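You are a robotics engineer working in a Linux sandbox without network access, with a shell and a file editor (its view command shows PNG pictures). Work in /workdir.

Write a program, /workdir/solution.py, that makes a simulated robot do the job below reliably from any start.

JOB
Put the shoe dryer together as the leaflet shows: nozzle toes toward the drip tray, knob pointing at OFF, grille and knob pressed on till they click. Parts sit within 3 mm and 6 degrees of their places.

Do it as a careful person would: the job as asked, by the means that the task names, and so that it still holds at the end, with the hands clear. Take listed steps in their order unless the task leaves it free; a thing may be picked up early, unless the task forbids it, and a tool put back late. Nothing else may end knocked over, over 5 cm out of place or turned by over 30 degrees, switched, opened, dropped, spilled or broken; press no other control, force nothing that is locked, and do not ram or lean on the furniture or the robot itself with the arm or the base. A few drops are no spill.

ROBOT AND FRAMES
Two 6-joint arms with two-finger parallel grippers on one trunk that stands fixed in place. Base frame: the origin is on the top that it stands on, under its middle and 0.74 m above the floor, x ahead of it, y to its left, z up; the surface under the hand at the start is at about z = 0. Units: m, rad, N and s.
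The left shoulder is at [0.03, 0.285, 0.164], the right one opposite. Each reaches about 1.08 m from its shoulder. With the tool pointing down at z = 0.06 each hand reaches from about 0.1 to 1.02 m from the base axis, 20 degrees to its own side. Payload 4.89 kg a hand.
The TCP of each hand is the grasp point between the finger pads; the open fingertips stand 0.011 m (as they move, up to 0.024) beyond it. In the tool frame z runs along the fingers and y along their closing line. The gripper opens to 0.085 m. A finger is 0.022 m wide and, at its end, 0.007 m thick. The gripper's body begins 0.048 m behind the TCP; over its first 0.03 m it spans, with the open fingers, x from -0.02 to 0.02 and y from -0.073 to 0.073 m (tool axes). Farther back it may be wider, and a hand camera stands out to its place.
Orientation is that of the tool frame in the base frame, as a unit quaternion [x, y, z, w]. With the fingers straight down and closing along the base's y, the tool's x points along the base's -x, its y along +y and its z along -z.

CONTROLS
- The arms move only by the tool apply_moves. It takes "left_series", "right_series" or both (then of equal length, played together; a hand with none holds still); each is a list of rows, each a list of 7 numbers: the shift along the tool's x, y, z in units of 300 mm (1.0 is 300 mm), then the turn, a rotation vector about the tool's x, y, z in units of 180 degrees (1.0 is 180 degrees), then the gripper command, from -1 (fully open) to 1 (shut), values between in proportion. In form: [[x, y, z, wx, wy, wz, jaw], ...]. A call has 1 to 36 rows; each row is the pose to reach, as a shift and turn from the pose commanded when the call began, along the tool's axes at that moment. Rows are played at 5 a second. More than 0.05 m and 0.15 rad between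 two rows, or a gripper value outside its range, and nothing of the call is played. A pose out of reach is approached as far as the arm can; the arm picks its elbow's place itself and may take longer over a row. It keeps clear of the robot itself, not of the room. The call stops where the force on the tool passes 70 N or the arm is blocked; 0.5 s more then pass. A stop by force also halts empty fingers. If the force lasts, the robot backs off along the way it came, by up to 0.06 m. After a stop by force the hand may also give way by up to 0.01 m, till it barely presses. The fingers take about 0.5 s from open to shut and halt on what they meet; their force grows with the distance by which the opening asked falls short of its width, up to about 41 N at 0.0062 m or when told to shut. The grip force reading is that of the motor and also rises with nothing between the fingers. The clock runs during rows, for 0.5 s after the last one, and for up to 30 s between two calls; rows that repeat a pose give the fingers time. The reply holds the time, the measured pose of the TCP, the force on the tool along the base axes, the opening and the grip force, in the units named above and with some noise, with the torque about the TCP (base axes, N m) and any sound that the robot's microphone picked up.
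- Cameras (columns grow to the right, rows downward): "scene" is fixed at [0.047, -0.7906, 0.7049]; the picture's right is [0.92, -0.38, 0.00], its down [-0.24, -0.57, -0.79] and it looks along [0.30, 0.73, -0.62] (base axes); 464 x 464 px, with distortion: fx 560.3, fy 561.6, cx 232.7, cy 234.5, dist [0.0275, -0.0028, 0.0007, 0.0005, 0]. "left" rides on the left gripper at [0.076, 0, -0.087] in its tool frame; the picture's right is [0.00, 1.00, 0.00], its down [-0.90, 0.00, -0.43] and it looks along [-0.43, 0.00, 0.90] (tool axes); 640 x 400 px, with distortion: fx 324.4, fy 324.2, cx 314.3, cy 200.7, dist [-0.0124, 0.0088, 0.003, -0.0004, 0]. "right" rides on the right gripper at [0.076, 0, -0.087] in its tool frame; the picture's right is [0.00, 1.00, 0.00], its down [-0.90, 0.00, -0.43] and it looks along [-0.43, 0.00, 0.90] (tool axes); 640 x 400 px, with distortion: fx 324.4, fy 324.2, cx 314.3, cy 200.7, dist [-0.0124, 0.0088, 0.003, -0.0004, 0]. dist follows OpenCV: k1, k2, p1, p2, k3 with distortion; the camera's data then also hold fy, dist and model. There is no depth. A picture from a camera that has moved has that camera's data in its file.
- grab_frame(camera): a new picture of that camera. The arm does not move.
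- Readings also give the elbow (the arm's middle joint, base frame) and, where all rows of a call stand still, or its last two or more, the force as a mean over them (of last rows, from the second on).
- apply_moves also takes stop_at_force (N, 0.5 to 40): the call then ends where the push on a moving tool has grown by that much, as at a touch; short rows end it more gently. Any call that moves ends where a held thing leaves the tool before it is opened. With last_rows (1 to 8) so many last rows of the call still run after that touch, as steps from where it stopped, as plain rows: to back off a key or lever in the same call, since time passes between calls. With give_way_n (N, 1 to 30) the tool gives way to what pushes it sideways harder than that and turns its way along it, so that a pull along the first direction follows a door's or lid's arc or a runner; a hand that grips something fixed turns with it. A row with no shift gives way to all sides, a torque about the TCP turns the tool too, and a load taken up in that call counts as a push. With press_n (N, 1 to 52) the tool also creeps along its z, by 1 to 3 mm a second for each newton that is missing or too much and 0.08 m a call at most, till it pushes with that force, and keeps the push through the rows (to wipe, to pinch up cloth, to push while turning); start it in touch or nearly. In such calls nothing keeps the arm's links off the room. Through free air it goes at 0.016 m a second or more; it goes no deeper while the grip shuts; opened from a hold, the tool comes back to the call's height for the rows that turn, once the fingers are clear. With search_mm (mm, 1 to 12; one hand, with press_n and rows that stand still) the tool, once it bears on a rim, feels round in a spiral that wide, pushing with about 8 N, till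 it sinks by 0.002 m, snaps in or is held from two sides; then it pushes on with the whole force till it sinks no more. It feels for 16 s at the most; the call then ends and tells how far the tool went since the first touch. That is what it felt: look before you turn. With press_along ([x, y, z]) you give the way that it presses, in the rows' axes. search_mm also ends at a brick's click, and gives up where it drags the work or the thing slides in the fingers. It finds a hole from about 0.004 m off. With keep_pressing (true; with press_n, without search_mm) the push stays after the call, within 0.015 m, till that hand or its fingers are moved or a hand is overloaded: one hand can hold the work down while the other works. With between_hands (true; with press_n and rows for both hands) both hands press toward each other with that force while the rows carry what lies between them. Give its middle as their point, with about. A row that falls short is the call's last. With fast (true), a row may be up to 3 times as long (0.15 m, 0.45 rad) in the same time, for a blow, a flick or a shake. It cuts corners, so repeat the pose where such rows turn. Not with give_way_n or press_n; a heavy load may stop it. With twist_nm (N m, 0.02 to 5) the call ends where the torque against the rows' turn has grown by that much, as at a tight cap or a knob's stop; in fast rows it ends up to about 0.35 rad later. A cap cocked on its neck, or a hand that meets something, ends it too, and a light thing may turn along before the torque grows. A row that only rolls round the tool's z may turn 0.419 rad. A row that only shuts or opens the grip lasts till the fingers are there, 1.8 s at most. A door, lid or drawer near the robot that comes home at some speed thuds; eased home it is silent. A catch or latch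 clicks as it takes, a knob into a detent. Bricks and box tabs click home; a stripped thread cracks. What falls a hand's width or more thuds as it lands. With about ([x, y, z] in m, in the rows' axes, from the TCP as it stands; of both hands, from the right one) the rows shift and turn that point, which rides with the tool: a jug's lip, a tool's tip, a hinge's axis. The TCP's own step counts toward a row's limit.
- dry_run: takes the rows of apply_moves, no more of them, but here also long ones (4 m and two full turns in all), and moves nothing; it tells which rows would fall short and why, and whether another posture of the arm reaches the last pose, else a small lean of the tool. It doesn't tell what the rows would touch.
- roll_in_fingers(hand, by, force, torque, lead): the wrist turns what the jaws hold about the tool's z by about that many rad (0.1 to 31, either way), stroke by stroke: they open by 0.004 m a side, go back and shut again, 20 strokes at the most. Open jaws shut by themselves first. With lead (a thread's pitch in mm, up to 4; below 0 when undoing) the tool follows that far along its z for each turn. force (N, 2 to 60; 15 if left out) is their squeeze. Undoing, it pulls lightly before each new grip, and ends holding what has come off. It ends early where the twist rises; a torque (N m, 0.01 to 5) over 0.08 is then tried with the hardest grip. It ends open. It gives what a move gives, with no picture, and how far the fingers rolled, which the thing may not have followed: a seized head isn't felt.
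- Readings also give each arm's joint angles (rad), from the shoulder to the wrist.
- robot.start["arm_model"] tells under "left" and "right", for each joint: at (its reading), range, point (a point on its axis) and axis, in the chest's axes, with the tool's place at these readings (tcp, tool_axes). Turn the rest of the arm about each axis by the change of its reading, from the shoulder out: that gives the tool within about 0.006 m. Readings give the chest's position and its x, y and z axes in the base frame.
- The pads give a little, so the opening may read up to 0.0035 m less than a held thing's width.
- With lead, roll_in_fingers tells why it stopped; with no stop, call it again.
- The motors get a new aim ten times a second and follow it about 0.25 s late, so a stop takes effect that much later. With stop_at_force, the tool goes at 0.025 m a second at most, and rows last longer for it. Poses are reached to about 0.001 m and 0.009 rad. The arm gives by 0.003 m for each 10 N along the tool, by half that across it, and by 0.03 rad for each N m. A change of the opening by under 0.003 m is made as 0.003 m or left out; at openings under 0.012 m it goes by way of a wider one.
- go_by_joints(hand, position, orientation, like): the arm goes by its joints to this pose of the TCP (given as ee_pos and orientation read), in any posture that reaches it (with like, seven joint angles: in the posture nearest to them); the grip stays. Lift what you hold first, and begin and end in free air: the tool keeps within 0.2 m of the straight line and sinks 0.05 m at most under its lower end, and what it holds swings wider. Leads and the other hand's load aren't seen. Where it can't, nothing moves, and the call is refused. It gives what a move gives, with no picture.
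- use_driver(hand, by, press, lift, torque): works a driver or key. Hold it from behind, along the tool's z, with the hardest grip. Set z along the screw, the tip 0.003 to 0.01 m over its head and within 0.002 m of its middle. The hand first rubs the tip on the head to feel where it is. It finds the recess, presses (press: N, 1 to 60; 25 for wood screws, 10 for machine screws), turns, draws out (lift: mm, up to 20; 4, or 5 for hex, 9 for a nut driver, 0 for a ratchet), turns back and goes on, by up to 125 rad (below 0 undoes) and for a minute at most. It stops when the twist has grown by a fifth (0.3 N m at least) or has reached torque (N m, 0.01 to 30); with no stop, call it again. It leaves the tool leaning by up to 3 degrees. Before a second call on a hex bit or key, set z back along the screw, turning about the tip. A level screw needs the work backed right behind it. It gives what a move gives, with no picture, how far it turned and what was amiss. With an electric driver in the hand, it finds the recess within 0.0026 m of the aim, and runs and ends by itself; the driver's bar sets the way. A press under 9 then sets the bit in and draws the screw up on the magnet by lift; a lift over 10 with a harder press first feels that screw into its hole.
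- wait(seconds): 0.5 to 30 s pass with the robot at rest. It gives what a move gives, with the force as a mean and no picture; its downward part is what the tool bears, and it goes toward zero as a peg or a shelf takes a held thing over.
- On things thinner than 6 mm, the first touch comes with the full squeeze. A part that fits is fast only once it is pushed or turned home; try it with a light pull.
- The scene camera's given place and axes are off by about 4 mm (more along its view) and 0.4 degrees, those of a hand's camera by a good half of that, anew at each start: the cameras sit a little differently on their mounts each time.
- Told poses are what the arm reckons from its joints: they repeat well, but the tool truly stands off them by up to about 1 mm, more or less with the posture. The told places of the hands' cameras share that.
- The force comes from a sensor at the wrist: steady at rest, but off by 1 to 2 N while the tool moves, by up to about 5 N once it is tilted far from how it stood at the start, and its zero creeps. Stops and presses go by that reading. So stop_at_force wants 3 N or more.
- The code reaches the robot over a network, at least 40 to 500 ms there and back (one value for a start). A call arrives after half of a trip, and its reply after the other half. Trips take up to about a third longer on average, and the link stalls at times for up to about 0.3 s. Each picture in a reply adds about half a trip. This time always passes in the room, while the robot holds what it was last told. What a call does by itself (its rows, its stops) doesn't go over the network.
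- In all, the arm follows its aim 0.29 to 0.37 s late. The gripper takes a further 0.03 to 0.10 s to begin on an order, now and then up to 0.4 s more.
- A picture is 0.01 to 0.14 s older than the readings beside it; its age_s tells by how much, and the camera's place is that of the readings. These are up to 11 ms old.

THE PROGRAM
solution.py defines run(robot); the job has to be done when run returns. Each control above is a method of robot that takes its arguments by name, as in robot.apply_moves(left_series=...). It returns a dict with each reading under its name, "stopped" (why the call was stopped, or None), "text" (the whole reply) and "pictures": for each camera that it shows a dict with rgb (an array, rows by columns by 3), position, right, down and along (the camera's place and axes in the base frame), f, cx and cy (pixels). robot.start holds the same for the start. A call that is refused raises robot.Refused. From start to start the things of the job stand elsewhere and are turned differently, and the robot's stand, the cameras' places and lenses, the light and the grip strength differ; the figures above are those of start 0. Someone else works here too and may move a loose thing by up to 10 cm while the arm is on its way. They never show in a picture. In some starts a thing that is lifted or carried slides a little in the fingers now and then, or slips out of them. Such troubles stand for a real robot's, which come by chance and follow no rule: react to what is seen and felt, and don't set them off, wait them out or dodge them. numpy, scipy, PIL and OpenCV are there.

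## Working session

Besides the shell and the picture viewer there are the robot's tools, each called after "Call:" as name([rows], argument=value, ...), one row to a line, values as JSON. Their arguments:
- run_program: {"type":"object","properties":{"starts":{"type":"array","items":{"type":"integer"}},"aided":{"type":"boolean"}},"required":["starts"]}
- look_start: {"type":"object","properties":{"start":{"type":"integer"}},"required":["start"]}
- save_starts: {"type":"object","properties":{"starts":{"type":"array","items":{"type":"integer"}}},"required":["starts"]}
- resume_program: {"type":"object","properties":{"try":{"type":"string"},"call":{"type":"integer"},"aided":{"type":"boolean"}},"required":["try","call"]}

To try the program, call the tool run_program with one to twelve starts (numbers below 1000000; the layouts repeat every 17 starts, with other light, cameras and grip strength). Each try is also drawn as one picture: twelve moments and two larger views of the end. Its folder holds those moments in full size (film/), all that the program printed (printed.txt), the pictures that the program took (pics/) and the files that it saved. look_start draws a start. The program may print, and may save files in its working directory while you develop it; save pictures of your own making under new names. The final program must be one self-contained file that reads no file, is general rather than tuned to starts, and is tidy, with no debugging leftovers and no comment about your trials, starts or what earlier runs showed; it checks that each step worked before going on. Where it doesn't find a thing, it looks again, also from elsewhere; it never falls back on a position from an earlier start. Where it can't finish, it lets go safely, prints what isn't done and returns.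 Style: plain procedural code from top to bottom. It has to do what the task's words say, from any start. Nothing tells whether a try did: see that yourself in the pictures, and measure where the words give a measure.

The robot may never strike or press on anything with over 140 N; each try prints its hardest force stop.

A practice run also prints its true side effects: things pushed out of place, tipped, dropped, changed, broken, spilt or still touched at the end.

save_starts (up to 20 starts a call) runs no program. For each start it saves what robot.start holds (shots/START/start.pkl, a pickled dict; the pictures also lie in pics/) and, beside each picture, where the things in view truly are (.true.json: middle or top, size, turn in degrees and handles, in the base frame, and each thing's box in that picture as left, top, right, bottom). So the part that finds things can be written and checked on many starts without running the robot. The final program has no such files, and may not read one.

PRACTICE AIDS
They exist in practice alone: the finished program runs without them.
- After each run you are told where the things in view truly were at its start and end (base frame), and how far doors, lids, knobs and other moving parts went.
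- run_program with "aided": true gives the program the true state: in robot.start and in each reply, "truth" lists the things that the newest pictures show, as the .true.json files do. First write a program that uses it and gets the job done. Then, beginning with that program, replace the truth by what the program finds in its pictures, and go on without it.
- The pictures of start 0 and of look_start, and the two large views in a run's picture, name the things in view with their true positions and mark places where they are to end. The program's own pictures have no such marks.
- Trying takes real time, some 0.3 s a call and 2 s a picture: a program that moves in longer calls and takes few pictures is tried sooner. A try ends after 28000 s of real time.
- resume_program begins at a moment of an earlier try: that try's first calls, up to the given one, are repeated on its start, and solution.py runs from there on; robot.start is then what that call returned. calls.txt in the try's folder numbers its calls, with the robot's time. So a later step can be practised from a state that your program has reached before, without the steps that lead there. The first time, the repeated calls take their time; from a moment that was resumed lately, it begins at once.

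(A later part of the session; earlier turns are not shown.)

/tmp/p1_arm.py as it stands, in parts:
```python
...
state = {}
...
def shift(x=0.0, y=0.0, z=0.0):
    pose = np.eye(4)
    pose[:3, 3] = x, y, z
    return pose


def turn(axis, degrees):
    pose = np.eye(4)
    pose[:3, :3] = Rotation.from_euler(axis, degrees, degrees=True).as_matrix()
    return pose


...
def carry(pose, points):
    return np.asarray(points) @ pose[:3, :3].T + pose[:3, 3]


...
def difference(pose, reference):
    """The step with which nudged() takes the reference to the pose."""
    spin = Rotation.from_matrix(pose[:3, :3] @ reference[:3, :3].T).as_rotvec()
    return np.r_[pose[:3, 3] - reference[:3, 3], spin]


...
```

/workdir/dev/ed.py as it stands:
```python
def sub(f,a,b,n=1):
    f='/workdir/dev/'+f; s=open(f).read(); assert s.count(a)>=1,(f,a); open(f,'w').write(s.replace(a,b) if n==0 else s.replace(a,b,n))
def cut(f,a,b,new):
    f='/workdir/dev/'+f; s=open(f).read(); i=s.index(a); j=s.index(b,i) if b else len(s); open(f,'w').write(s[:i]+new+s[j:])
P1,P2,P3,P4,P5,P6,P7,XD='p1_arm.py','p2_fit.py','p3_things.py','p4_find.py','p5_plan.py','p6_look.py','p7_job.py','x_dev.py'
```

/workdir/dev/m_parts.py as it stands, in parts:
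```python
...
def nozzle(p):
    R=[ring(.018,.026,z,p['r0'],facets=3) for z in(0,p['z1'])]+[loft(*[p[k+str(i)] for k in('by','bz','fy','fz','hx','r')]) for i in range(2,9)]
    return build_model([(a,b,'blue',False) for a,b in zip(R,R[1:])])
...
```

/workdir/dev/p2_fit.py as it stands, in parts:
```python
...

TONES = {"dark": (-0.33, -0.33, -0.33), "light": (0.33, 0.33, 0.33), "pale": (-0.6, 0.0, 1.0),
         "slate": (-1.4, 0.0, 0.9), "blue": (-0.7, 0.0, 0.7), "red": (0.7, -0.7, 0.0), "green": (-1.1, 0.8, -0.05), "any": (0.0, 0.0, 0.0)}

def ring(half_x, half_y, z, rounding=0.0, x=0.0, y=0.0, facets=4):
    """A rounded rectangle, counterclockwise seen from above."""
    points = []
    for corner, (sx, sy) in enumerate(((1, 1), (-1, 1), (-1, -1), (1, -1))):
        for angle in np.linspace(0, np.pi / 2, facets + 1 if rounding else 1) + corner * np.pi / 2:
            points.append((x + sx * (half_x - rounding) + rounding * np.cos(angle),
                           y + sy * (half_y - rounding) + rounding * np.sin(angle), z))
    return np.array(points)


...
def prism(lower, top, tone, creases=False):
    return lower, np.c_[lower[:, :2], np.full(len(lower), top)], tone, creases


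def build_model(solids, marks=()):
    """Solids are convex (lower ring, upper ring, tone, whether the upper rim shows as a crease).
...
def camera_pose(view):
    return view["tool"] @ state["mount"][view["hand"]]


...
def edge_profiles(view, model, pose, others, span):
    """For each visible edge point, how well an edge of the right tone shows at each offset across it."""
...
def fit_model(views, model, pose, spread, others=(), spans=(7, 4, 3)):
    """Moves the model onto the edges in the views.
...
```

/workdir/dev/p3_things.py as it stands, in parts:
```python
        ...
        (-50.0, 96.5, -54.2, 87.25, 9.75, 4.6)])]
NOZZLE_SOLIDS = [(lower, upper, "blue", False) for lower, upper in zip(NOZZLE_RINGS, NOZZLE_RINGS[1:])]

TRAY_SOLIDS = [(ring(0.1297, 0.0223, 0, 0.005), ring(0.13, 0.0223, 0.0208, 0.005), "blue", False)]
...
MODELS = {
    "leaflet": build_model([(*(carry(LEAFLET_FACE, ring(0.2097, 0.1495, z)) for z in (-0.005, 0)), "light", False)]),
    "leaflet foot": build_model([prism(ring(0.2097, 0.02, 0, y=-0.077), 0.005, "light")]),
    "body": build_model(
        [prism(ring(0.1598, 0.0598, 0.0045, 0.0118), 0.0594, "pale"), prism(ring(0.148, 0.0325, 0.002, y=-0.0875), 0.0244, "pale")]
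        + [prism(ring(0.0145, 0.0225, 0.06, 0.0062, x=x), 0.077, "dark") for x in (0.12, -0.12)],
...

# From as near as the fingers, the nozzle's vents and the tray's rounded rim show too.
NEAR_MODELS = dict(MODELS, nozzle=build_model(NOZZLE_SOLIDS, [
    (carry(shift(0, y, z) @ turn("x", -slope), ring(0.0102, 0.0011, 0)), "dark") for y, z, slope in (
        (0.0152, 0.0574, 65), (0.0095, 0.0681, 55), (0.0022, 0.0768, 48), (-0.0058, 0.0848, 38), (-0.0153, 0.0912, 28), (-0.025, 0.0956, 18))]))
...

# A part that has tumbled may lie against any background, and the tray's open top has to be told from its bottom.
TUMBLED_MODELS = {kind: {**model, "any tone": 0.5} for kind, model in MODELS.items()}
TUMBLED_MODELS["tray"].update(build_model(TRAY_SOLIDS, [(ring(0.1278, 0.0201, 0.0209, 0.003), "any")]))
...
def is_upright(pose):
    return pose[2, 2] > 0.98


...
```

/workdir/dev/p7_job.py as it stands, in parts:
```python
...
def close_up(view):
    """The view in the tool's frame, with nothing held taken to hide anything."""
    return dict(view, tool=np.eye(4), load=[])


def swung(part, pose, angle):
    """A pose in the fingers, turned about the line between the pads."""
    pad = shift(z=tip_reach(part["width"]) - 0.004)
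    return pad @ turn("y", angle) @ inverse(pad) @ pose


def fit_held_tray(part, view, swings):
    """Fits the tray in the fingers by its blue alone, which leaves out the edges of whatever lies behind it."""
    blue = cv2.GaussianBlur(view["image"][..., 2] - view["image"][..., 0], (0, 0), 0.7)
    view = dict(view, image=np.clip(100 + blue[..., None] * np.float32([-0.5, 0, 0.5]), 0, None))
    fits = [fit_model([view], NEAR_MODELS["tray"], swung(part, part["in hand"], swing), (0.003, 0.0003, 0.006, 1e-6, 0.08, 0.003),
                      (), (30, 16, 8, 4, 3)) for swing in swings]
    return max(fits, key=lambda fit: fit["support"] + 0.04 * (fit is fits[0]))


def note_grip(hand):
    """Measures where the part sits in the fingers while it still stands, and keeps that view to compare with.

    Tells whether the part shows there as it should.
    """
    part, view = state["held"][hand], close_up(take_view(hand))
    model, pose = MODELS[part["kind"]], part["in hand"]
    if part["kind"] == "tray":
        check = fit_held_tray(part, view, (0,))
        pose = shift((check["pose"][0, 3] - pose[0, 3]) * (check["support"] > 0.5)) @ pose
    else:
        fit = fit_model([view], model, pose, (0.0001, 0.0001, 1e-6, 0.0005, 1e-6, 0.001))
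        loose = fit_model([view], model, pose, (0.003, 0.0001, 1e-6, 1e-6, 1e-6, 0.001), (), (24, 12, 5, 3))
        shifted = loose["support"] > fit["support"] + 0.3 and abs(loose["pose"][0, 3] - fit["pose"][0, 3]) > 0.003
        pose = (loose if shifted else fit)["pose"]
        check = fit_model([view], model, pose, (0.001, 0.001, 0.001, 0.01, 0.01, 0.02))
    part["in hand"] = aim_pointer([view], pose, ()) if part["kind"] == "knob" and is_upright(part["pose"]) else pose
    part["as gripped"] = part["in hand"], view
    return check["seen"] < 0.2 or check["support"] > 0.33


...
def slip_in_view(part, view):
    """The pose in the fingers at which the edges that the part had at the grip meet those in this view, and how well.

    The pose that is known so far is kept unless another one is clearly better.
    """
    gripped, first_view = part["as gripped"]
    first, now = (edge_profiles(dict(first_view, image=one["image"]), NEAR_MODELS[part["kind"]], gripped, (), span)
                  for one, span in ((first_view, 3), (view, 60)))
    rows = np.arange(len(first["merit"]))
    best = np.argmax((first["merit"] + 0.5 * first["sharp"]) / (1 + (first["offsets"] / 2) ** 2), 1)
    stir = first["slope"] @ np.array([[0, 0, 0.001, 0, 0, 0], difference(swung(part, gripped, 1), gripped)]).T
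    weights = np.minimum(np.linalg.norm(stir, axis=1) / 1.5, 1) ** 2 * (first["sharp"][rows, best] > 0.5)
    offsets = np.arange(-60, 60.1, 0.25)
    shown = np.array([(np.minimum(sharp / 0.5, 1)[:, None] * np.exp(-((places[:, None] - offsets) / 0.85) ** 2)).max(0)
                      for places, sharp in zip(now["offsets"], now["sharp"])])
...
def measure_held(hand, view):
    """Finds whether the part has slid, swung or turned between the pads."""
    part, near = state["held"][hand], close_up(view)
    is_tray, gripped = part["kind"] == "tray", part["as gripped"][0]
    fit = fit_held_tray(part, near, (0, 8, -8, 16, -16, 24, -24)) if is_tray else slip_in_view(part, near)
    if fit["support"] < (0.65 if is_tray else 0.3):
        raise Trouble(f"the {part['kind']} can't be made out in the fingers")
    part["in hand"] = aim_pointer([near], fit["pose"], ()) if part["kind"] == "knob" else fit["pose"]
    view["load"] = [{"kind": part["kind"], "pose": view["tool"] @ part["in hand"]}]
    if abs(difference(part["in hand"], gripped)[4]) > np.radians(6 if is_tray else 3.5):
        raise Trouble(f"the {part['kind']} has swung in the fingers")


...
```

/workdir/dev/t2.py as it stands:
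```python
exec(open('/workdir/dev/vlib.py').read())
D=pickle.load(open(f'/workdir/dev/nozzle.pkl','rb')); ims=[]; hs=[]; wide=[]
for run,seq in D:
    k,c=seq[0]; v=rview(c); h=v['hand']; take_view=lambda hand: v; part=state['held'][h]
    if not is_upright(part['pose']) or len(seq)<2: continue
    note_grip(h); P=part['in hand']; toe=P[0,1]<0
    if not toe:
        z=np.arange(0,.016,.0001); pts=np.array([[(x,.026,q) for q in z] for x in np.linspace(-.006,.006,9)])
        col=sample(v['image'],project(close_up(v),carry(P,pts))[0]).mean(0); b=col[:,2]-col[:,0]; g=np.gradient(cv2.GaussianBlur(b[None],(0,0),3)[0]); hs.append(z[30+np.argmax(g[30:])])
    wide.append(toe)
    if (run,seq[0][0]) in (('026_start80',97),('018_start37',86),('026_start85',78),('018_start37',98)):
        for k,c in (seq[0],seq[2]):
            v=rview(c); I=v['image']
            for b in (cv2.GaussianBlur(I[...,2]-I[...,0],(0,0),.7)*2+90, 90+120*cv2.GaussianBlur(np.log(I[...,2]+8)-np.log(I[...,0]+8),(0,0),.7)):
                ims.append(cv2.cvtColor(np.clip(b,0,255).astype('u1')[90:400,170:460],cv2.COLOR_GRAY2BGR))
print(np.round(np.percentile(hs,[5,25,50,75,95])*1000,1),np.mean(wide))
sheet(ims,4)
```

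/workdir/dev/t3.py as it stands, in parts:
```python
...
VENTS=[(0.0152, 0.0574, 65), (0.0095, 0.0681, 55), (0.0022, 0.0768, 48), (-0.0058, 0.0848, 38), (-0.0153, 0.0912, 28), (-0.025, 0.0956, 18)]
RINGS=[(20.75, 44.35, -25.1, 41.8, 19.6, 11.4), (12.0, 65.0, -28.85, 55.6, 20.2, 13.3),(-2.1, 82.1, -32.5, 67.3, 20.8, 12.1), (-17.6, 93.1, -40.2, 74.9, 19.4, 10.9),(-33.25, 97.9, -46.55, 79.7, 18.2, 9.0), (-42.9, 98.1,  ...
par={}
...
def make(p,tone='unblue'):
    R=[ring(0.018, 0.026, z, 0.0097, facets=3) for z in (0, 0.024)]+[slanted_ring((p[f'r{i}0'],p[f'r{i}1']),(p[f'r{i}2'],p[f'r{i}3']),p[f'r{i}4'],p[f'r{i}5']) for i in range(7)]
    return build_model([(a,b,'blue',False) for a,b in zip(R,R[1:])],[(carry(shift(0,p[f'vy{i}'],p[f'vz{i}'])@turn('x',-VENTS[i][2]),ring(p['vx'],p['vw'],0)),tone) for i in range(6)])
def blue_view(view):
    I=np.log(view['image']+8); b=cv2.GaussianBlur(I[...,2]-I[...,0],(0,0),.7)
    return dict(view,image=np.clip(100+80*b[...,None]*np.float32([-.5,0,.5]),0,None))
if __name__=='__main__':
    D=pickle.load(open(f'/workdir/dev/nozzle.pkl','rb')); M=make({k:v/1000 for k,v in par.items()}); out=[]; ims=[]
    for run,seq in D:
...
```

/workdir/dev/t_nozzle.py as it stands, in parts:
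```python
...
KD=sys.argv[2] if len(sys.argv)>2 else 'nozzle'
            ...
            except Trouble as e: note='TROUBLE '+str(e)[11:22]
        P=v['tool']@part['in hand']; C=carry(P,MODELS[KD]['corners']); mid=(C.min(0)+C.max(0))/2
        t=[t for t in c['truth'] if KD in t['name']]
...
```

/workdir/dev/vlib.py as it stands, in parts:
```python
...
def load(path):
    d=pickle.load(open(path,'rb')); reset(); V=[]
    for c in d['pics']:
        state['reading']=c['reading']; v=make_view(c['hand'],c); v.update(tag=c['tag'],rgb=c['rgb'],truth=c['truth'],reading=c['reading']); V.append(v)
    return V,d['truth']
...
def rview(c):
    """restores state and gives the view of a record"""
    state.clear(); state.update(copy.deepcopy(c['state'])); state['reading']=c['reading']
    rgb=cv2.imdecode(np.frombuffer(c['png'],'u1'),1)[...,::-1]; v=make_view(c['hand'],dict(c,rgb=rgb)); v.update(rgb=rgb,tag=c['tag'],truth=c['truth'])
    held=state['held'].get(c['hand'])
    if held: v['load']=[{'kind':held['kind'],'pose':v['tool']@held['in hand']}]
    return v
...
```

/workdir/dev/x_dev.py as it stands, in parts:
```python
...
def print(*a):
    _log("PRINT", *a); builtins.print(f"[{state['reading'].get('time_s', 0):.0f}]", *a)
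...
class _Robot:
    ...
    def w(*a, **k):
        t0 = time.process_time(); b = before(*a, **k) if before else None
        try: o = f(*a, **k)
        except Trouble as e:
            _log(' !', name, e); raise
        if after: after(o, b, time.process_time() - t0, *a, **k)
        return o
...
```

View /workdir/pics/a.png

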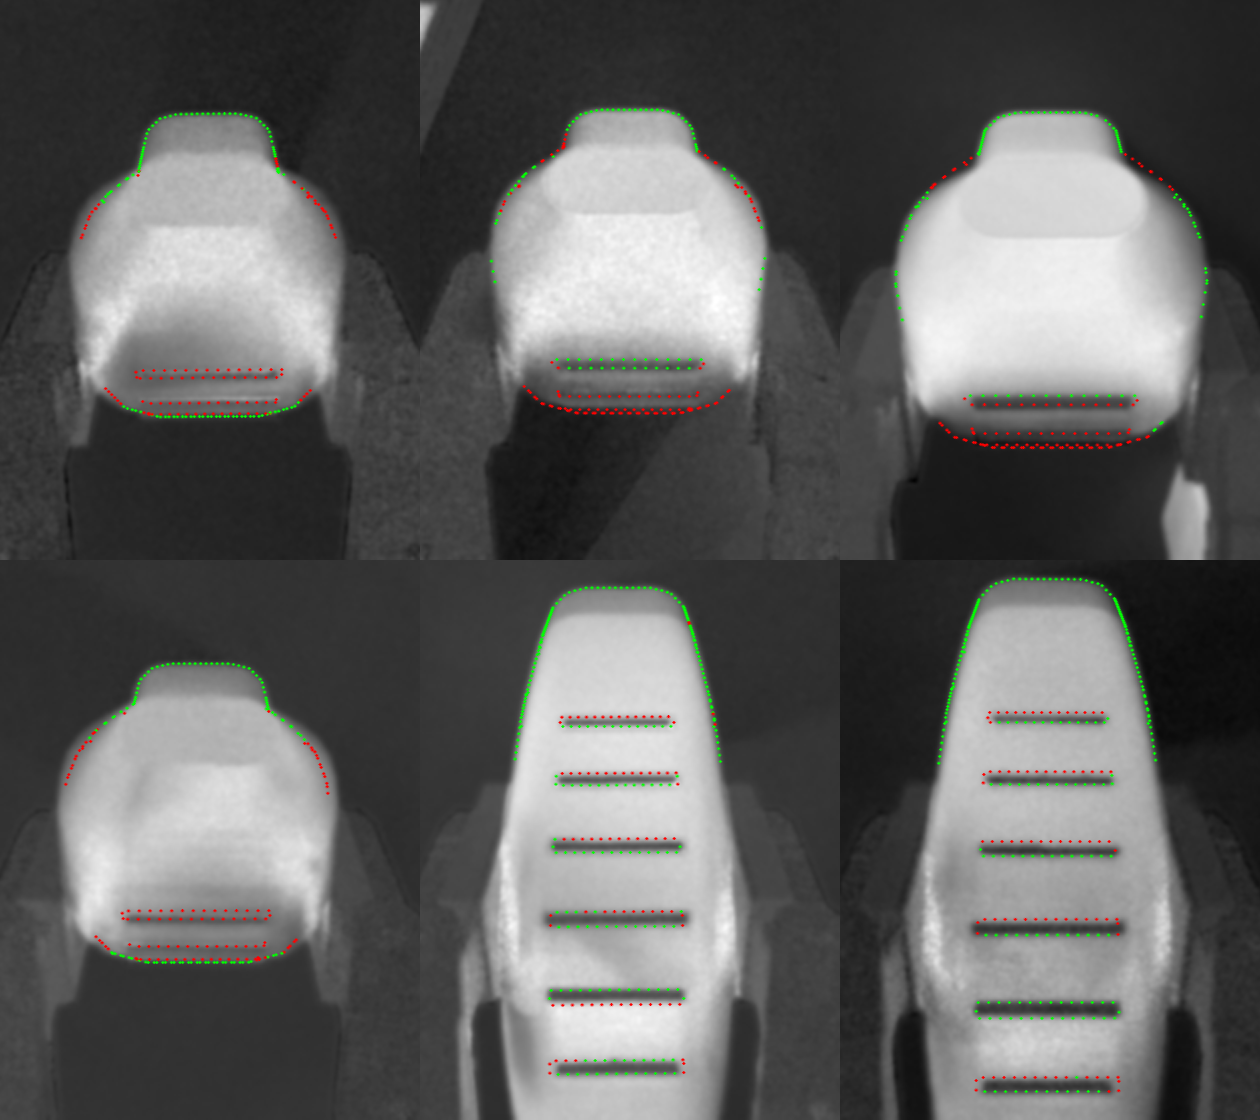

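```bash
cd /workdir; export OMP_NUM_THREADS=1 OPENBLAS_NUM_THREADS=1; cat > dev/t4.py <<'EOF'
exec(open('/workdir/dev/t3.py').read().split("if __name__")[0])
D=pickle.load(open(f'/workdir/dev/nozzle.pkl','rb')); obs=[]; n=0
for run,seq in D:
    k,c=seq[0]; v=rview(c); h=v['hand']; take_view=lambda hand: v; part=state['held'][h]
    if not is_upright(part['pose']) or len(seq)<2: continue
    note_grip(h); P=part['in hand']; toe=P[0,1]<0; n+=1
    if toe or n%3==0: bv=blue_view(close_up(v)); bv['camera']=camera_pose(bv); obs.append([bv,P,toe])
keys=list(par); p0=dict(par); spread=(.0006,.0004,.0003,1e-6,.003,.003)
for it in range(8):
    m=make({k:v/1000 for k,v in par.items()}); dm=[make({j:(v+(.05 if j==k else 0))/1000 for j,v in par.items()}) for k in keys]
    A=np.diag([1/.15**2]*len(keys)); b=A@np.array([p0[k]-par[k] for k in keys]); res=[]
    for bv,an,toe in obs:
        r=fit_model([bv],m,an,spread,spans=(6,4,3)); res.append((toe,r['support'])); f=r['each'][0]
        f=edge_profiles(bv,m,r['pose'],(),6); wd=3 if it<4 else 1.5; rows=np.arange(len(f['slope'])); best=np.argmax(f['merit']/(1+(f['offsets']/wd)**2),1); y=f['offsets'][rows,best]; w=f['merit'][rows,best]/(1+(y/wd)**2)**2
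        e=f['edge']; t=(np.linalg.norm(f['local']-m['from'][e],axis=1)/np.linalg.norm(m['to'][e]-m['from'][e],axis=1))[:,None]
        Js=np.stack([(((d['from'][e]*(1-t)+d['to'][e]*t-f['local'])@r['pose'][:3,:3].T)*f['slope'][:,:3]).sum(1)/.05 for d in dm],1); Jp=f['slope']
        Pr=np.diag(1/np.square(spread)); Hp=np.linalg.inv(Jp.T@(Jp*w[:,None])+Pr); C=Js.T@(Jp*w[:,None])
        A+=Js.T@(Js*w[:,None])-C@Hp@C.T; b+=Js.T@(w*y)-C@Hp@(Jp.T@(w*y)-Pr@difference(r['pose'],an))
    d=np.linalg.solve(A,b)
    for k,x in zip(keys,d): par[k]+=x
    res=np.array(res); print(it,res[res[:,0]==0,1].mean().round(2),res[res[:,0]==1,1].mean().round(2))
print({k:round(par[k]-p0[k],1) for k in keys}); pickle.dump(par,open('/workdir/dev/nozpar.pkl','wb'))
EOF
python dev/t4.py; sed -i "s|^if __name__=='__main__':|if __name__=='__main__':\n    par=pickle.load(open('/workdir/dev/nozpar.pkl','rb'))|" dev/t3.py; python dev/t3.py
```

```text
0 0.74 0.41
1 0.93 0.58
2 0.93 0.65
3 0.93 0.65
4 0.93 0.66
5 0.93 0.65
6 0.92 0.64
7 0.92 0.66
{'r00': np.float64(0.4), 'r01': np.float64(-0.2), 'r02': np.float64(0.0), 'r03': np.float64(-0.0), 'r04': np.float64(-0.2), 'r05': np.float64(-0.1), 'r10': np.float64(-0.0), 'r11': np.float64(-0.0), 'r12': np.float64(0.0), 'r13': np.float64(-0.0), 'r14': np.float64(-0.1), 'r15': np.float64(0.0), 'r20': np.float64(-0.7), 'r21': np.float64(-0.7), 'r22': np.float64(-0.0), 'r23': np.float64(0.0), 'r24': np.float64(0.6), 'r25': np.float64(-0.6), 'r30': np.float64(0.2), 'r31': np.float64(0.3), 'r32': np.float64(-0.0), 'r33': np.float64(0.0), 'r34': np.float64(0.3), 'r35': np.float64(-0.2), 'r40': np.float64(-0.3), 'r41': np.float64(-0.4), 'r42': np.float64(-1.1), 'r43': np.float64(-0.4), 'r44': np.float64(0.3), 'r45': np.float64(-0.2), 'r50': np.float64(0.0), 'r51':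 np.float64(0.0), 'r52': np.float64(0.1), 'r53': np.float64(0.0), 'r54': np.float64(-0.3), 'r55': np.float64(0.1), 'r60': np.float64(0.0), 'r61': np.float64(-0.0), 'r62': np.float64(0.1), 'r63': np.float64(0.1), 'r64': np.float64(-0.1), 'r65': np.float64(0.0), 'vy0': np.float64(-0.0), 'vz0': np.float64(-0.1), 'vy1': np.float64(0.0), 'vz1': np.float64(-0.2), 'vy2': np.float64(0.1), 'vz2': np.float64(-0.1), 'vy3': np.float64(-0.2), 'vz3': np.float64(-0.2), 'vy4': np.float64(0.4), 'vz4': np.float64(-0.1), 'vy5': np.float64(-0.1), 'vz5': np.float64(0.3), 'vx': np.float64(-0.0), 'vw': np.float64(-0.2)}
0 81 [ 0.92  0.13 -0.01 -0.19  0.   -0.24  0.  ] [0.03 0.45 0.26 0.35 0.   0.17 0.06]
1 20 [ 0.66 -0.32 -0.05  0.2  -0.   -0.25 -0.  ] [0.08 0.4  0.23 0.59 0.   0.1  0.07]
```

View /workdir/pics/a.png

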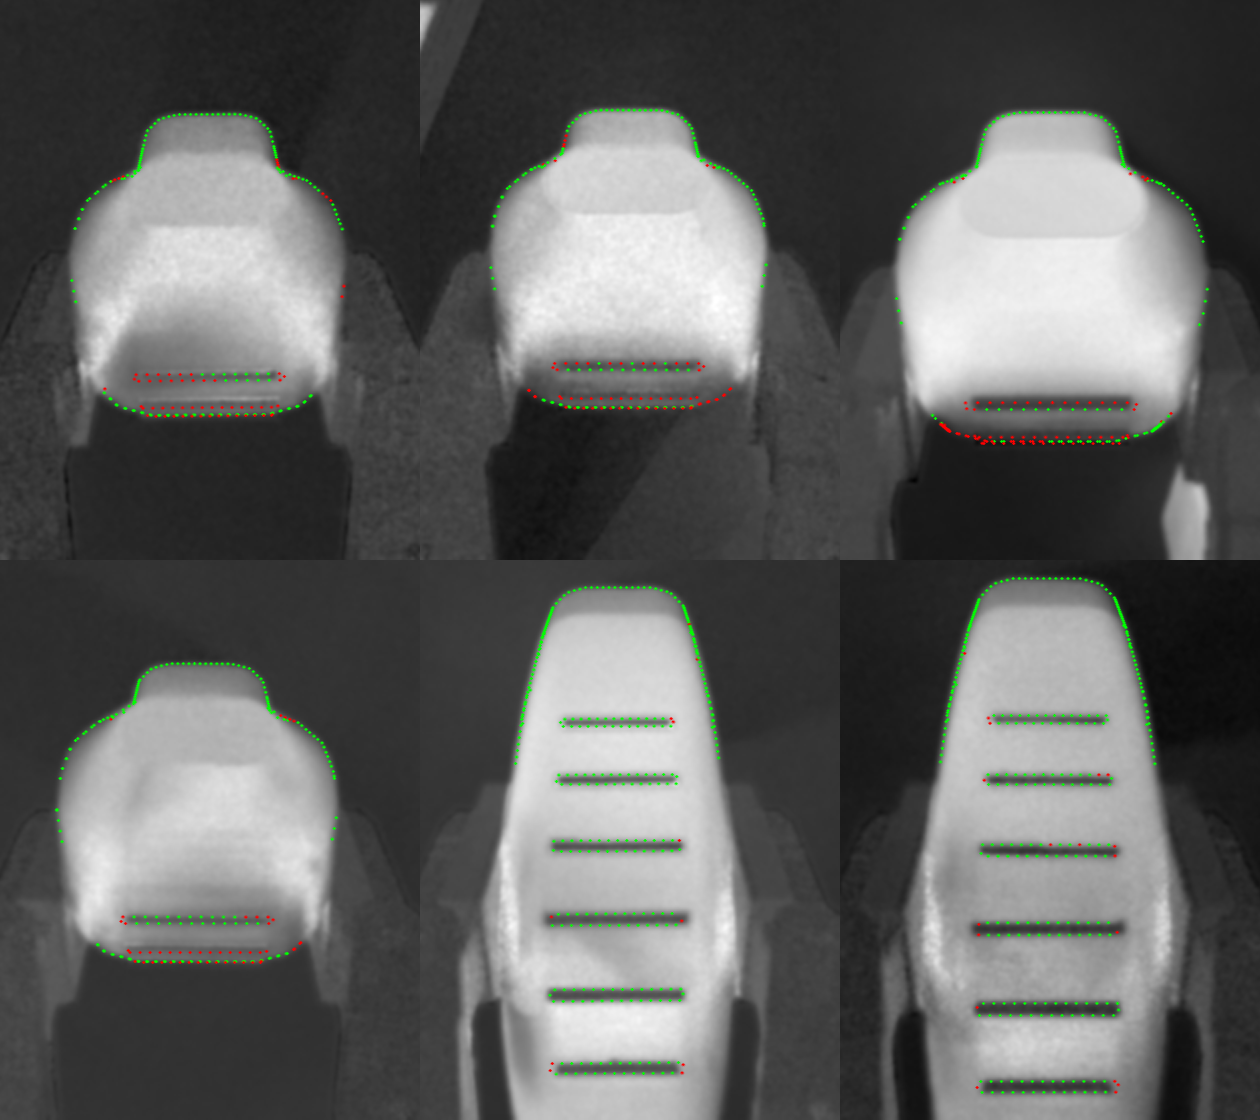

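```bash
cd /workdir; export OMP_NUM_THREADS=1 OPENBLAS_NUM_THREADS=1; cat > dev/e.py <<'EOF'
exec(open('/workdir/dev/ed.py').read())
import pickle
p=pickle.load(open('/workdir/dev/nozpar.pkl','rb'))
R=["("+", ".join(f"{p[f'r{i}{j}']:.1f}" for j in range(6))+")" for i in range(7)]
cut(P3,"        (20.75, 44.35","])]\nNOZZLE_SOLIDS","        "+",\n        ".join(", ".join(R[i:i+3]) for i in (0,3,6)))
V=[f"({p[f'vy{i}']/1000:.4f}, {p[f'vz{i}']/1000:.4f}, {s})" for i,s in enumerate((65,55,48,38,28,18))]
cut(P3,"# From as near as the fingers","\n# A part that has tumbled",'''# From as near as the fingers, the nozzle's vents and the tray's rounded rim show too.
VENTS = [(carry(shift(0, y, z) @ turn("x", -slope), ring(0.0102, 0.0009, 0)), "not blue") for y, z, slope in (
    '''+", ".join(V[:3])+",\n    "+", ".join(V[3:])+''')]
NEAR_MODELS = {"nozzle": build_model(NOZZLE_SOLIDS, VENTS),
               "tray": dict(build_model([prism(ring(0.13, 0.0225, 0, 0.005), 0.0213, "blue")]), ends=0.126)}
''')
cut(P2,'TONES = {','\n\ndef ring','''TONES = {"dark": (-0.33, -0.33, -0.33), "light": (0.33, 0.33, 0.33), "pale": (-0.6, 0.0, 1.0), "slate": (-1.4, 0.0, 0.9),
         "blue": (-0.7, 0.0, 0.7), "not blue": (0.7, 0.0, -0.7), "red": (0.7, -0.7, 0.0), "green": (-1.1, 0.8, -0.05),
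         "any": (0.0, 0.0, 0.0)}
''')
cut(P7,'def fit_held_tray(','def note_grip(','''def fit_held_blue(part, view, slides=(0,), swings=(0,)):
    """Fits a blue part in the fingers by its blue alone, which leaves out the edges of whatever lies behind it.

    The fits start from its known pose, and from the gripped one after each of the slides and swings.
    """
    red, _, blue = np.moveaxis(view["image"], -1, 0)
    blueness = cv2.GaussianBlur(blue - red if part["kind"] == "tray" else 80 * np.log((blue + 8) / (red + 8)), (0, 0), 0.7)
    view = dict(view, image=np.clip(100 + blueness[..., None] * np.float32([-0.5, 0, 0.5]), 0, None))
    starts = [shift(z=slide) @ swung(part, part["in hand"], swing) for slide in slides for swing in swings]
    fits = [fit_model([view], NEAR_MODELS[part["kind"]], start, (0.003, 0.0003, 0.006, 1e-6, 0.08, 0.003), (), (30, 16, 8, 4, 3))
            for start in starts]
    return max(fits, key=lambda fit: fit["support"] + 0.04 * (fit is fits[0]))


''')
sub(P7,'check = fit_held_tray(part, view, (0,))','check = fit_held_blue(part, view)')
sub(P7,'NEAR_MODELS[part["kind"]], gripped, (), span)','MODELS[part["kind"]], gripped, (), span)')
sub(P7,'''    fit = fit_held_tray(part, near, (0, 8, -8, 16, -16, 24, -24)) if is_tray else slip_in_view(part, near)
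''','''    if is_tray:
        fit = fit_held_blue(part, near, (0,), (0, 8, -8, 16, -16, 24, -24))
    elif part["kind"] == "nozzle":
        fit = fit_held_blue(part, near, (0, 0.004, -0.004, 0.008, -0.008, 0.012, -0.012, -0.016), (0, 5, -5))
    else:
        fit = slip_in_view(part, near)
    _S.append(fit["support"])
''')
EOF
python dev/e.py; sed -i "s/^E=\[\]/E=[]; _S=[0]/; s/or np.abs(d).max()>0: out.append(f\"{k}: /or abs(e[1])>2 or n and _S[-1]<.55: out.append(f\"{k}: s{_S[-1]:.2f} /" dev/t_nozzle.py; sed -i 's/hi=(C\[:,2\].max()-t\[.foot_top_z.\]\[1\])\*1000;/hi=(C[:,2].max()-t["foot_top_z"][1])*1000+.9;/' dev/t_nozzle.py; time python dev/t_nozzle.py 1
```

```text
018_start34 3 74: s0.55 y-0.6 lo-0.1 hi-0.3 t0.7/1 slide0.0  | 75: s0.53 y1.3 lo-4.4 hi-4.4 t0.0/0 slide4.5  |
018_start34 3 79: s0.72 y-1.0 lo1.9 hi-0.5 t1.1/2 slide-3.3  | 80: s0.76 y-0.3 lo1.4 hi-1.0 t1.3/2 slide-3.3  |
018_start35 3 69: s0.49 y-0.6 lo0.6 hi0.9 t0.3/0 slide0.2  | 70: s0.50 y-0.3 lo0.4 hi-0.7 t0.3/0 slide0.2  |
018_start36 3 74: s0.57 y-0.7 lo0.1 hi-0.8 t1.8/2 slide-1.9  |
018_start36 3 78: s0.89 y0.6 lo1.5 hi-2.1 t2.0/3 slide-6.1  | 79: s0.83 y0.8 lo1.5 hi-2.1 t2.1/3 slide-6.2  |
018_start37 3 87: s0.76 y-1.1 lo2.0 hi-3.1 t3.2/4 slide-8.9  | 88: s0.76 y-1.4 lo1.7 hi-3.2 t2.7/3 slide-8.9  |
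018_start37 5 99: s0.73 y-1.4 lo1.3 hi-2.4 t2.2/2 slide-5.6  |
018_start38 3 108: s0.53 y-0.7 lo-0.8 hi0.1 t0.8/1 slide0.5  | 109: s0.54 y0.0 lo0.1 hi0.1 t0.0/0 slide0.2  |
018_start45 3 79: s0.83 y0.3 lo-0.5 hi0.9 t2.8/2 slide-4.5  |
018_start46 3 71: s0.59 y0.7 lo-4.4 hi-3.5 t0.8/0 slide3.9  | 72: s0.58 y0.9 lo-4.6 hi-3.3 t0.2/0 slide4.3  |
018_start48 3 69: s0.54 y-0.1 lo0.9 hi-0.1 t0.4/1 slide-0.2  | 70: s0.53 y0.0 lo0.8 hi0.9 t0.2/0 slide-0.4  |
019_start49 3 85: s0.82 y0.3 lo0.1 hi0.1 t4.4/3 slide-12.0 TROUBLE has swung i |
021_start55 3 93: s0.79 y0.4 lo0.4 hi1.0 t2.2/2 slide-6.5  |
021_start68 3 97: s0.85 y0.4 lo0.1 hi1.0 t2.5/2 slide-3.4  |
021_start68 3 102: s0.86 y0.4 lo0.2 hi2.1 t0.8/0 slide-0.6  |
024_start55 3 92: s0.90 y0.6 lo1.9 hi-1.6 t1.7/2 slide-4.6  |
024_start68 3 79: s0.77 y0.2 lo0.9 hi1.1 t3.6/3 slide0.1 TROUBLE has swung i | 80: s0.77 y-0.1 lo0.3 hi1.5 t1.0/0 slide-0.1 TROUBLE has swung i |
024_start68 2 84: s0.88 y0.3 lo2.7 hi-3.4 t3.5/4 slide-9.3  |
024_start75 3 91: s0.89 y0.3 lo0.2 hi0.8 t2.2/2 slide-4.6  |
026_start78 2 75: s0.82 y-0.4 lo-0.3 hi0.7 t5.4/4 slide0.8 TROUBLE has swung i |
026_start80 3 98: s0.90 y1.7 lo0.9 hi-2.9 t2.3/3 slide-5.9  | 99: s0.89 y1.2 lo0.8 hi-1.8 t1.8/2 slide-10.6 TROUBLE has swung i |
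026_start82 3 81: s0.88 y0.9 lo0.5 hi-0.8 t1.4/2 slide-3.2  |
026_start84 3 93: s0.77 y0.7 lo-0.0 hi0.1 t2.6/2 slide-3.1  |
026_start85 3 79: s0.76 y0.1 lo-0.3 hi0.5 t6.0/5 slide-7.8 TROUBLE has swung i | 80: s0.78 y0.3 lo0.6 hi1.8 t4.6/3 slide-8.2 TROUBLE has swung i |
grip 101 mean [-0.06  0.17  0.05 -0.05  0.01  0.09] sd [0.44 0.63 0.01 0.04 0.05 0.11] max [1.2 2.  0.1 0.2 0.2 0.9]
held 202 mean [ 0.04  0.29 -0.24  0.02  0.21  0.31] sd [0.41 0.57 0.73 0.82 0.97 0.44] max [1.2 1.7 4.8 4.6 4.4 1.6]
real	1m52.096s
user	1m51.848s
sys	0m0.088s
```

```bash
cd /workdir; export OMP_NUM_THREADS=1 OPENBLAS_NUM_THREADS=1; cat > dev/e.py <<'EOF'
exec(open('/workdir/dev/ed.py').read())
cut(P7,'def fit_held_blue(','def note_grip(','''def fit_held_blue(part, view, slides=(0,), swings=(0,)):
    """Fits a blue part in the fingers by its blue alone, which leaves out the edges of whatever lies behind it.

    The fits start from its known pose after each of the slides and swings; of like fits the nearest is taken.
    """
    red, _, blue = np.moveaxis(view["image"], -1, 0)
    blueness = cv2.GaussianBlur(blue - red if part["kind"] == "tray" else 80 * np.log((blue + 8) / (red + 8)), (0, 0), 0.7)
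    view = dict(view, image=np.clip(100 + blueness[..., None] * np.float32([-0.5, 0, 0.5]), 0, None))
    model, known = NEAR_MODELS[part["kind"]], part["in hand"]
    fits = [fit_model([view], model, known, (0.0005, 0.0003, 0.0002, 1e-6, 0.002, 0.003), (), (5, 3))]
    fits += [fit_model([view], model, shift(z=slide) @ swung(part, known, swing), (0.003, 0.0003, 0.006, 1e-6, 0.08, 0.003),
                       (), (30, 16, 8, 4, 3)) for slide in slides for swing in swings]
    return max(fits, key=lambda fit: fit["support"] - min(np.abs(difference(fit["pose"], known) * [20, 0, 30, 0, 2, 0]).sum(), 0.12))


''')
sub(P7,'np.radians(6 if is_tray else 3.5)','np.radians(6 if part["kind"] in NEAR_MODELS else 3.5)')
EOF
python dev/e.py; python - <<'EOF'
s=open('/workdir/dev/t_nozzle.py').read()
s=s.replace("C=carry(P,MODELS[KD]['corners']);","C=carry(P,MODELS[KD]['middle']+MODELS[KD]['half']*np.array([(a,b,c) for a in(1,-1) for b in(1,-1) for c in(1,-1)]));")
open('/workdir/dev/t_nozzle.py','w').write(s)
EOF
sed -i "s/^E=\[\]/E=[]; _S=[0]/" dev/t_tray.py; (python dev/t_nozzle.py 1 > /tmp/n.txt & python dev/t_tray.py 1 > /tmp/t.txt; wait); cat /tmp/n.txt /tmp/t.txt
```

```text
018_start34 3 74: s0.55 y-0.6 lo-0.2 hi-0.1 t0.7/1 slide0.0  | 75: s0.52 y-0.5 lo-0.1 hi0.1 t0.1/0 slide0.1  |
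018_start34 3 79: s0.72 y-1.0 lo1.3 hi0.9 t1.1/2 slide-3.3  | 80: s0.76 y-0.3 lo0.8 hi0.5 t1.3/2 slide-3.3  |
018_start35 3 69: s0.50 y-0.6 lo0.7 hi1.0 t0.2/0 slide0.2  | 70: s0.50 y-0.3 lo0.2 hi-0.4 t0.3/0 slide0.2  |
018_start36 3 74: s0.58 y-0.7 lo0.1 hi-0.3 t1.8/2 slide-2.0  |
018_start36 3 78: s0.89 y0.6 lo0.6 hi0.3 t2.0/3 slide-6.1  | 79: s0.85 y0.7 lo0.5 hi0.4 t2.1/3 slide-6.1  |
018_start37 3 87: s0.78 y-1.1 lo0.4 hi0.8 t3.2/4 slide-8.9  | 88: s0.76 y-1.4 lo0.3 hi0.1 t2.7/3 slide-8.9  |
018_start37 5 99: s0.74 y-1.4 lo0.2 hi0.2 t2.2/2 slide-5.6  |
018_start38 3 108: s0.52 y-0.4 lo-0.3 hi0.2 t0.5/1 slide0.2  | 109: s0.54 y0.0 lo0.1 hi0.1 t0.0/0 slide0.2  |
018_start45 3 79: s0.84 y0.3 lo-0.5 hi1.7 t3.0/2 slide-4.6  |
018_start48 3 69: s0.54 y0.0 lo0.6 hi0.3 t0.4/1 slide-0.2  | 70: s0.54 y0.0 lo0.6 hi0.9 t0.2/0 slide-0.2  |
019_start49 3 85: s0.82 y0.3 lo0.1 hi0.9 t4.4/3 slide-12.0  | 86: s0.81 y0.9 lo-0.4 hi2.2 t1.8/1 slide-12.1  |
021_start55 3 93: s0.80 y0.4 lo0.3 hi1.6 t2.3/2 slide-6.5  |
021_start68 3 97: s0.85 y0.3 lo0.1 hi1.5 t2.5/2 slide-3.4  |
024_start55 3 92: s0.90 y0.6 lo1.1 hi0.4 t1.7/2 slide-4.6  |
024_start68 3 79: s0.80 y0.2 lo0.9 hi1.7 t3.5/3 slide0.1  |
024_start68 2 84: s0.88 y0.3 lo0.9 hi0.8 t3.5/4 slide-9.3  |
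024_start75 3 91: s0.89 y0.3 lo0.2 hi1.2 t2.2/2 slide-4.6  |
026_start78 2 75: s0.82 y-0.4 lo-0.3 hi1.8 t5.3/4 slide0.8  |
026_start80 3 98: s0.90 y1.7 lo-0.3 hi-0.1 t2.3/3 slide-5.9  | 99: s0.90 y1.2 lo-0.1 hi0.4 t1.8/2 slide-10.6  |
026_start82 3 81: s0.88 y0.9 lo-0.3 hi0.9 t1.4/2 slide-3.2  |
026_start84 3 93: s0.77 y0.7 lo-0.1 hi0.6 t2.6/2 slide-3.1  |
026_start85 3 79: s0.77 y0.1 lo-0.2 hi2.0 t6.2/5 slide-8.0 TROUBLE has swung i | 80: s0.79 y0.2 lo0.5 hi2.4 t4.4/3 slide-8.0 TROUBLE has swung i |
grip 101 mean [-0.06  0.17  0.05 -0.07  0.07  0.09] sd [0.44 0.63 0.01 0.04 0.05 0.11] max [1.2 2.  0.1 0.2 0.2 0.9]
held 202 mean [ 0.03  0.28 -0.24 -0.01  0.45  0.21] sd [0.4  0.57 0.47 0.47 0.55 0.4 ] max [1.1 1.7 1.6 1.8 2.4 1.4]
018_start34 4 40n:x0.4,lo-0,hi-0,t0 41s:x0.2,lo-0,hi3,t0 42s:x0.9,lo-1,hi4,t2
018_start38 6 44n:x0.4,lo-0,hi-0,t0 47f:x-0.8,lo3,hi-1,t2 48f:x-0.1,lo3,hi-1,t2
018_start41 5 44n:x0.1,lo-0,hi0,t0
018_start43 5 47n:x-0.7,lo-1,hi-0,t0 51f:x-0.8,lo-3,hi-0,t0
018_start44 2 40n:x-0.4,lo-0,hi0,t0 TROUBLE has swung i
018_start44 19 43n:x0.3,lo-0,hi0,t0 54f:x-0.1,lo3,hi-1,t1 55f:x-0.1,lo3,hi-1,t1 56f:x0.0,lo3,hi-1,t1
019_start39 12 41n:x-0.0,lo-0,hi0,t0 48f:x0.2,lo-3,hi11,t0
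019_start42 8 45n:x0.5,lo-0,hi-0,t0 48f:x-0.4,lo3,hi-1,t2 50f:x-0.3,lo3,hi-1,t2
019_start49 2 40n:x0.1,lo-0,hi0,t0 TROUBLE has swung i
019_start49 13 44n:x0.4,lo-0,hi-0,t1 51f:x-0.1,lo-2,hi3,t0 52f:x-0.4,lo-2,hi3,t0
020_start0 6 40n:x-0.2,lo-0,hi-0,t0 44f:x-0.3,lo1,hi-5,t2 45f:x-0.5,lo-3,hi-1,t0
021_start55 5 65n:x-1.2,lo-0,hi-0,t0 69f:x-0.4,lo-3,hi1,t0
021_start66 1 40n:x-4.8,lo-3,hi3,t0
021_start66 1 43n:x1.8,lo-2,hi2,t0
021_start66 1 55n:x-1.9,lo-2,hi1,t0
021_start66 1 58n:x-2.3,lo-3,hi2,t0
021_start66 1 67n:x-2.8,lo-3,hi2,t0
021_start66 1 70n:x-1.6,lo-2,hi2,t0
021_start66 1 73n:x-2.4,lo-2,hi1,t0
021_start66 1 76n:x-2.2,lo-3,hi2,t0
021_start66 1 79n:x-2.2,lo-2,hi2,t0
021_start66 1 82n:x-1.6,lo-2,hi1,t0
021_start67 7 41n:x-0.0,lo-0,hi-0,t0 46f:x-0.7,lo0,hi-3,t1
021_start68 4 67n:x-0.2,lo-0,hi-0,t0 68s:x-0.1,lo5,hi-1,t2 69s:x0.1,lo3,hi-1,t3
024_start50 5 47n:x54.1,lo-0,hi-0,t0 TROUBLE can't be ma 48s:x53.9,lo1,hi0,t0 TROUBLE can't be ma 49s:x54.3,lo1,hi1,t0 TROUBLE can't be ma 50f:x54.0,lo-0,hi-5,t2 TROUBLE can't be ma 51f:x54.0,lo1,hi-12,t3
024_start50 1 57n:x53.3,lo0,hi-4,t3
024_start50 1 65n:x49.2,lo-1,hi-11,t13
024_start55 8 61n:x-0.9,lo-0,hi0,t0 65f:x-0.1,lo4,hi-1,t2 66f:x-0.2,lo3,hi-1,t2 67f:x-0.4,lo4,hi-1,t1
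024_start72 8 57n:x0.0,lo-0,hi-0,t0 58s:x-0.0,lo9,hi-3,t3
024_start73 26 44n:x0.8,lo-0,hi0,t0 TROUBLE can't be ma 52f:x0.1,lo-1,hi9,t4 59f:x0.6,lo1,hi-5,t3 60f:x0.8,lo1,hi-4,t2 61s:x0.7,lo0,hi-3,t2 62s:x0.2,lo1,hi-4,t1 63f:x0.4,lo0,hi-4,t2 64f:x0.5,lo0,hi-4,t2
grip 72 mean [0.71 0.5  0.17 0.61 0.57] p90 [1.74 1.15 0.28 2.12 1.83] max [4.8 1.6 1.5 3.1 5.4]
held 224 mean [0.39 0.41 0.59 0.86 1.03] p90 [0.79 0.84 1.29 2.09 2.18] max [ 1.6  2.7  4.5  9.  11.3]
```

```bash
cd /workdir; export OMP_NUM_THREADS=1 OPENBLAS_NUM_THREADS=1; sed "s|exec(open('/workdir/dev/vlib.py').read())|exec(open('/workdir/dev/vlib.py').read().replace(\"exec(open(f'/workdir/dev/{f}\",\"exec(open(f'/workdir/dev/bak26/{f}\"))|" dev/t_tray.py > dev/t2.py; sed "s|^D=pickle|src=open('/workdir/dev/p7_job.py').read(); exec(src.replace('[20, 0, 30, 0, 2, 0]).sum(), 0.12)','[10, 0, 10, 0, 0.7, 0]).sum(), 0.05)'))\nD=pickle|" dev/t_tray.py > dev/t4.py; (python dev/t2.py 1 > /tmp/t0.txt & python dev/t4.py 1 > /tmp/t1.txt; wait); grep -v "021_start66\|024_start50" /tmp/t0.txt | cut -c1-200; echo;  grep -v "021_start66\|024_start50" /tmp/t1.txt | cut -c1-200
```

```text
018_start34 4 40n:x0.4,lo-0,hi-0,t0 41s:x0.2,lo-0,hi3,t0 42s:x0.8,lo-1,hi3,t2
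018_start41 5 44n:x0.1,lo-0,hi0,t0 48f:x1.7,lo-1,hi-1,t1
018_start44 2 40n:x-0.3,lo-0,hi0,t0 TROUBLE has swung i
018_start46 4 44n:x0.2,lo-0,hi0,t0 45s:x0.2,lo0,hi3,t0 46s:x-0.7,lo3,hi-0,t1
019_start39 12 41n:x0.1,lo-0,hi0,t0 48f:x0.1,lo-2,hi8,t0
019_start49 2 40n:x0.2,lo-0,hi0,t0 TROUBLE has swung i 41s:x-0.2,lo3,hi-0,t9
021_start68 4 67n:x-0.1,lo-0,hi-0,t0 68s:x-0.1,lo4,hi-1,t2 69s:x0.1,lo3,hi-1,t3
021_start69 4 51n:x-0.5,lo-0,hi-0,t0 54f:x-2.5,lo-1,hi-0,t0
024_start72 8 57n:x0.0,lo-0,hi-0,t0 58s:x-0.3,lo3,hi-2,t3
024_start73 26 44n:x0.9,lo-0,hi0,t0 TROUBLE can't be ma 52f:x0.1,lo-1,hi8,t4 67f:x0.3,lo-2,hi-8,t4 68f:x0.1,lo2,hi-9,t4
024_start73 4 74n:x0.9,lo-0,hi0,t0 75s:x-0.3,lo0,hi3,t1 76s:x-0.3,lo3,hi-1,t1
grip 72 mean [0.67 0.5  0.17 0.6  0.57] p90 [1.58 1.15 0.28 2.1  1.86] max [4.8 1.6 1.5 3.1 5.4]
held 224 mean [0.4  0.39 0.56 0.67 0.84] p90 [0.8  0.78 1.09 1.54 1.64] max [2.5 2.1 4.2 4.3 8.7]

018_start34 4 40n:x0.4,lo-0,hi-0,t0 41s:x0.2,lo-0,hi3,t0 42s:x0.9,lo-1,hi4,t2
018_start38 6 44n:x0.4,lo-0,hi-0,t0 45s:x-0.5,lo3,hi-1,t3 46s:x-0.3,lo3,hi-1,t1 47f:x-0.7,lo4,hi-2,t2 48f:x-0.0,lo4,hi-1,t2 49f:x-0.3,lo3,hi-1,t1
018_start41 5 44n:x0.1,lo-0,hi0,t0 47f:x0.4,lo3,hi-1,t1 48f:x1.5,lo3,hi-1,t1
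018_start44 2 40n:x-0.3,lo-0,hi0,t0 TROUBLE has swung i
018_start44 19 43n:x0.2,lo-0,hi0,t0 50s:x0.0,lo-0,hi3,t0 52f:x0.6,lo3,hi-1,t1 53f:x-0.1,lo3,hi-1,t1 55f:x-0.1,lo3,hi-1,t1 56f:x0.0,lo3,hi-1,t1
019_start39 12 41n:x-0.0,lo-0,hi0,t0 48f:x0.2,lo-3,hi11,t0
019_start42 8 45n:x0.5,lo-0,hi-0,t0 48f:x-0.4,lo3,hi-1,t2 50f:x-0.3,lo3,hi-1,t2 51f:x-0.3,lo3,hi-1,t3
019_start49 2 40n:x0.1,lo-0,hi0,t0 TROUBLE has swung i
020_start0 6 40n:x-0.1,lo-0,hi-0,t0 43f:x-0.1,lo1,hi-3,t1
021_start68 4 67n:x-0.2,lo-0,hi-0,t0 68s:x-0.1,lo5,hi-1,t2 69s:x0.1,lo3,hi-1,t3
024_start62 4 61n:x-0.1,lo-0,hi-0,t0 62s:x-0.6,lo-1,hi3,t0 63s:x-0.6,lo-1,hi3,t1
024_start72 8 57n:x0.0,lo-0,hi-0,t0 58s:x-0.3,lo3,hi-2,t3 59s:x-0.4,lo3,hi-1,t2 60f:x-0.7,lo3,hi-1,t2 61f:x-0.1,lo3,hi-1,t2 62f:x-0.1,lo3,hi-1,t2
024_start73 26 44n:x0.8,lo-0,hi0,t0 TROUBLE can't be ma 52f:x0.1,lo-1,hi9,t4 67f:x0.3,lo-1,hi-8,t4 68f:x0.1,lo2,hi-9,t4
024_start73 4 74n:x0.9,lo-0,hi0,t0 75s:x-0.3,lo0,hi3,t1 76s:x-0.4,lo4,hi-1,t1
grip 72 mean [0.7  0.5  0.17 0.61 0.57] p90 [1.74 1.15 0.28 2.12 1.83] max [4.8 1.6 1.5 3.1 5.4]
held 224 mean [0.39 0.42 0.56 0.85 0.88] p90 [0.81 0.82 1.17 2.48 1.54] max [ 1.5  2.1  4.5  4.8 11.3]
```

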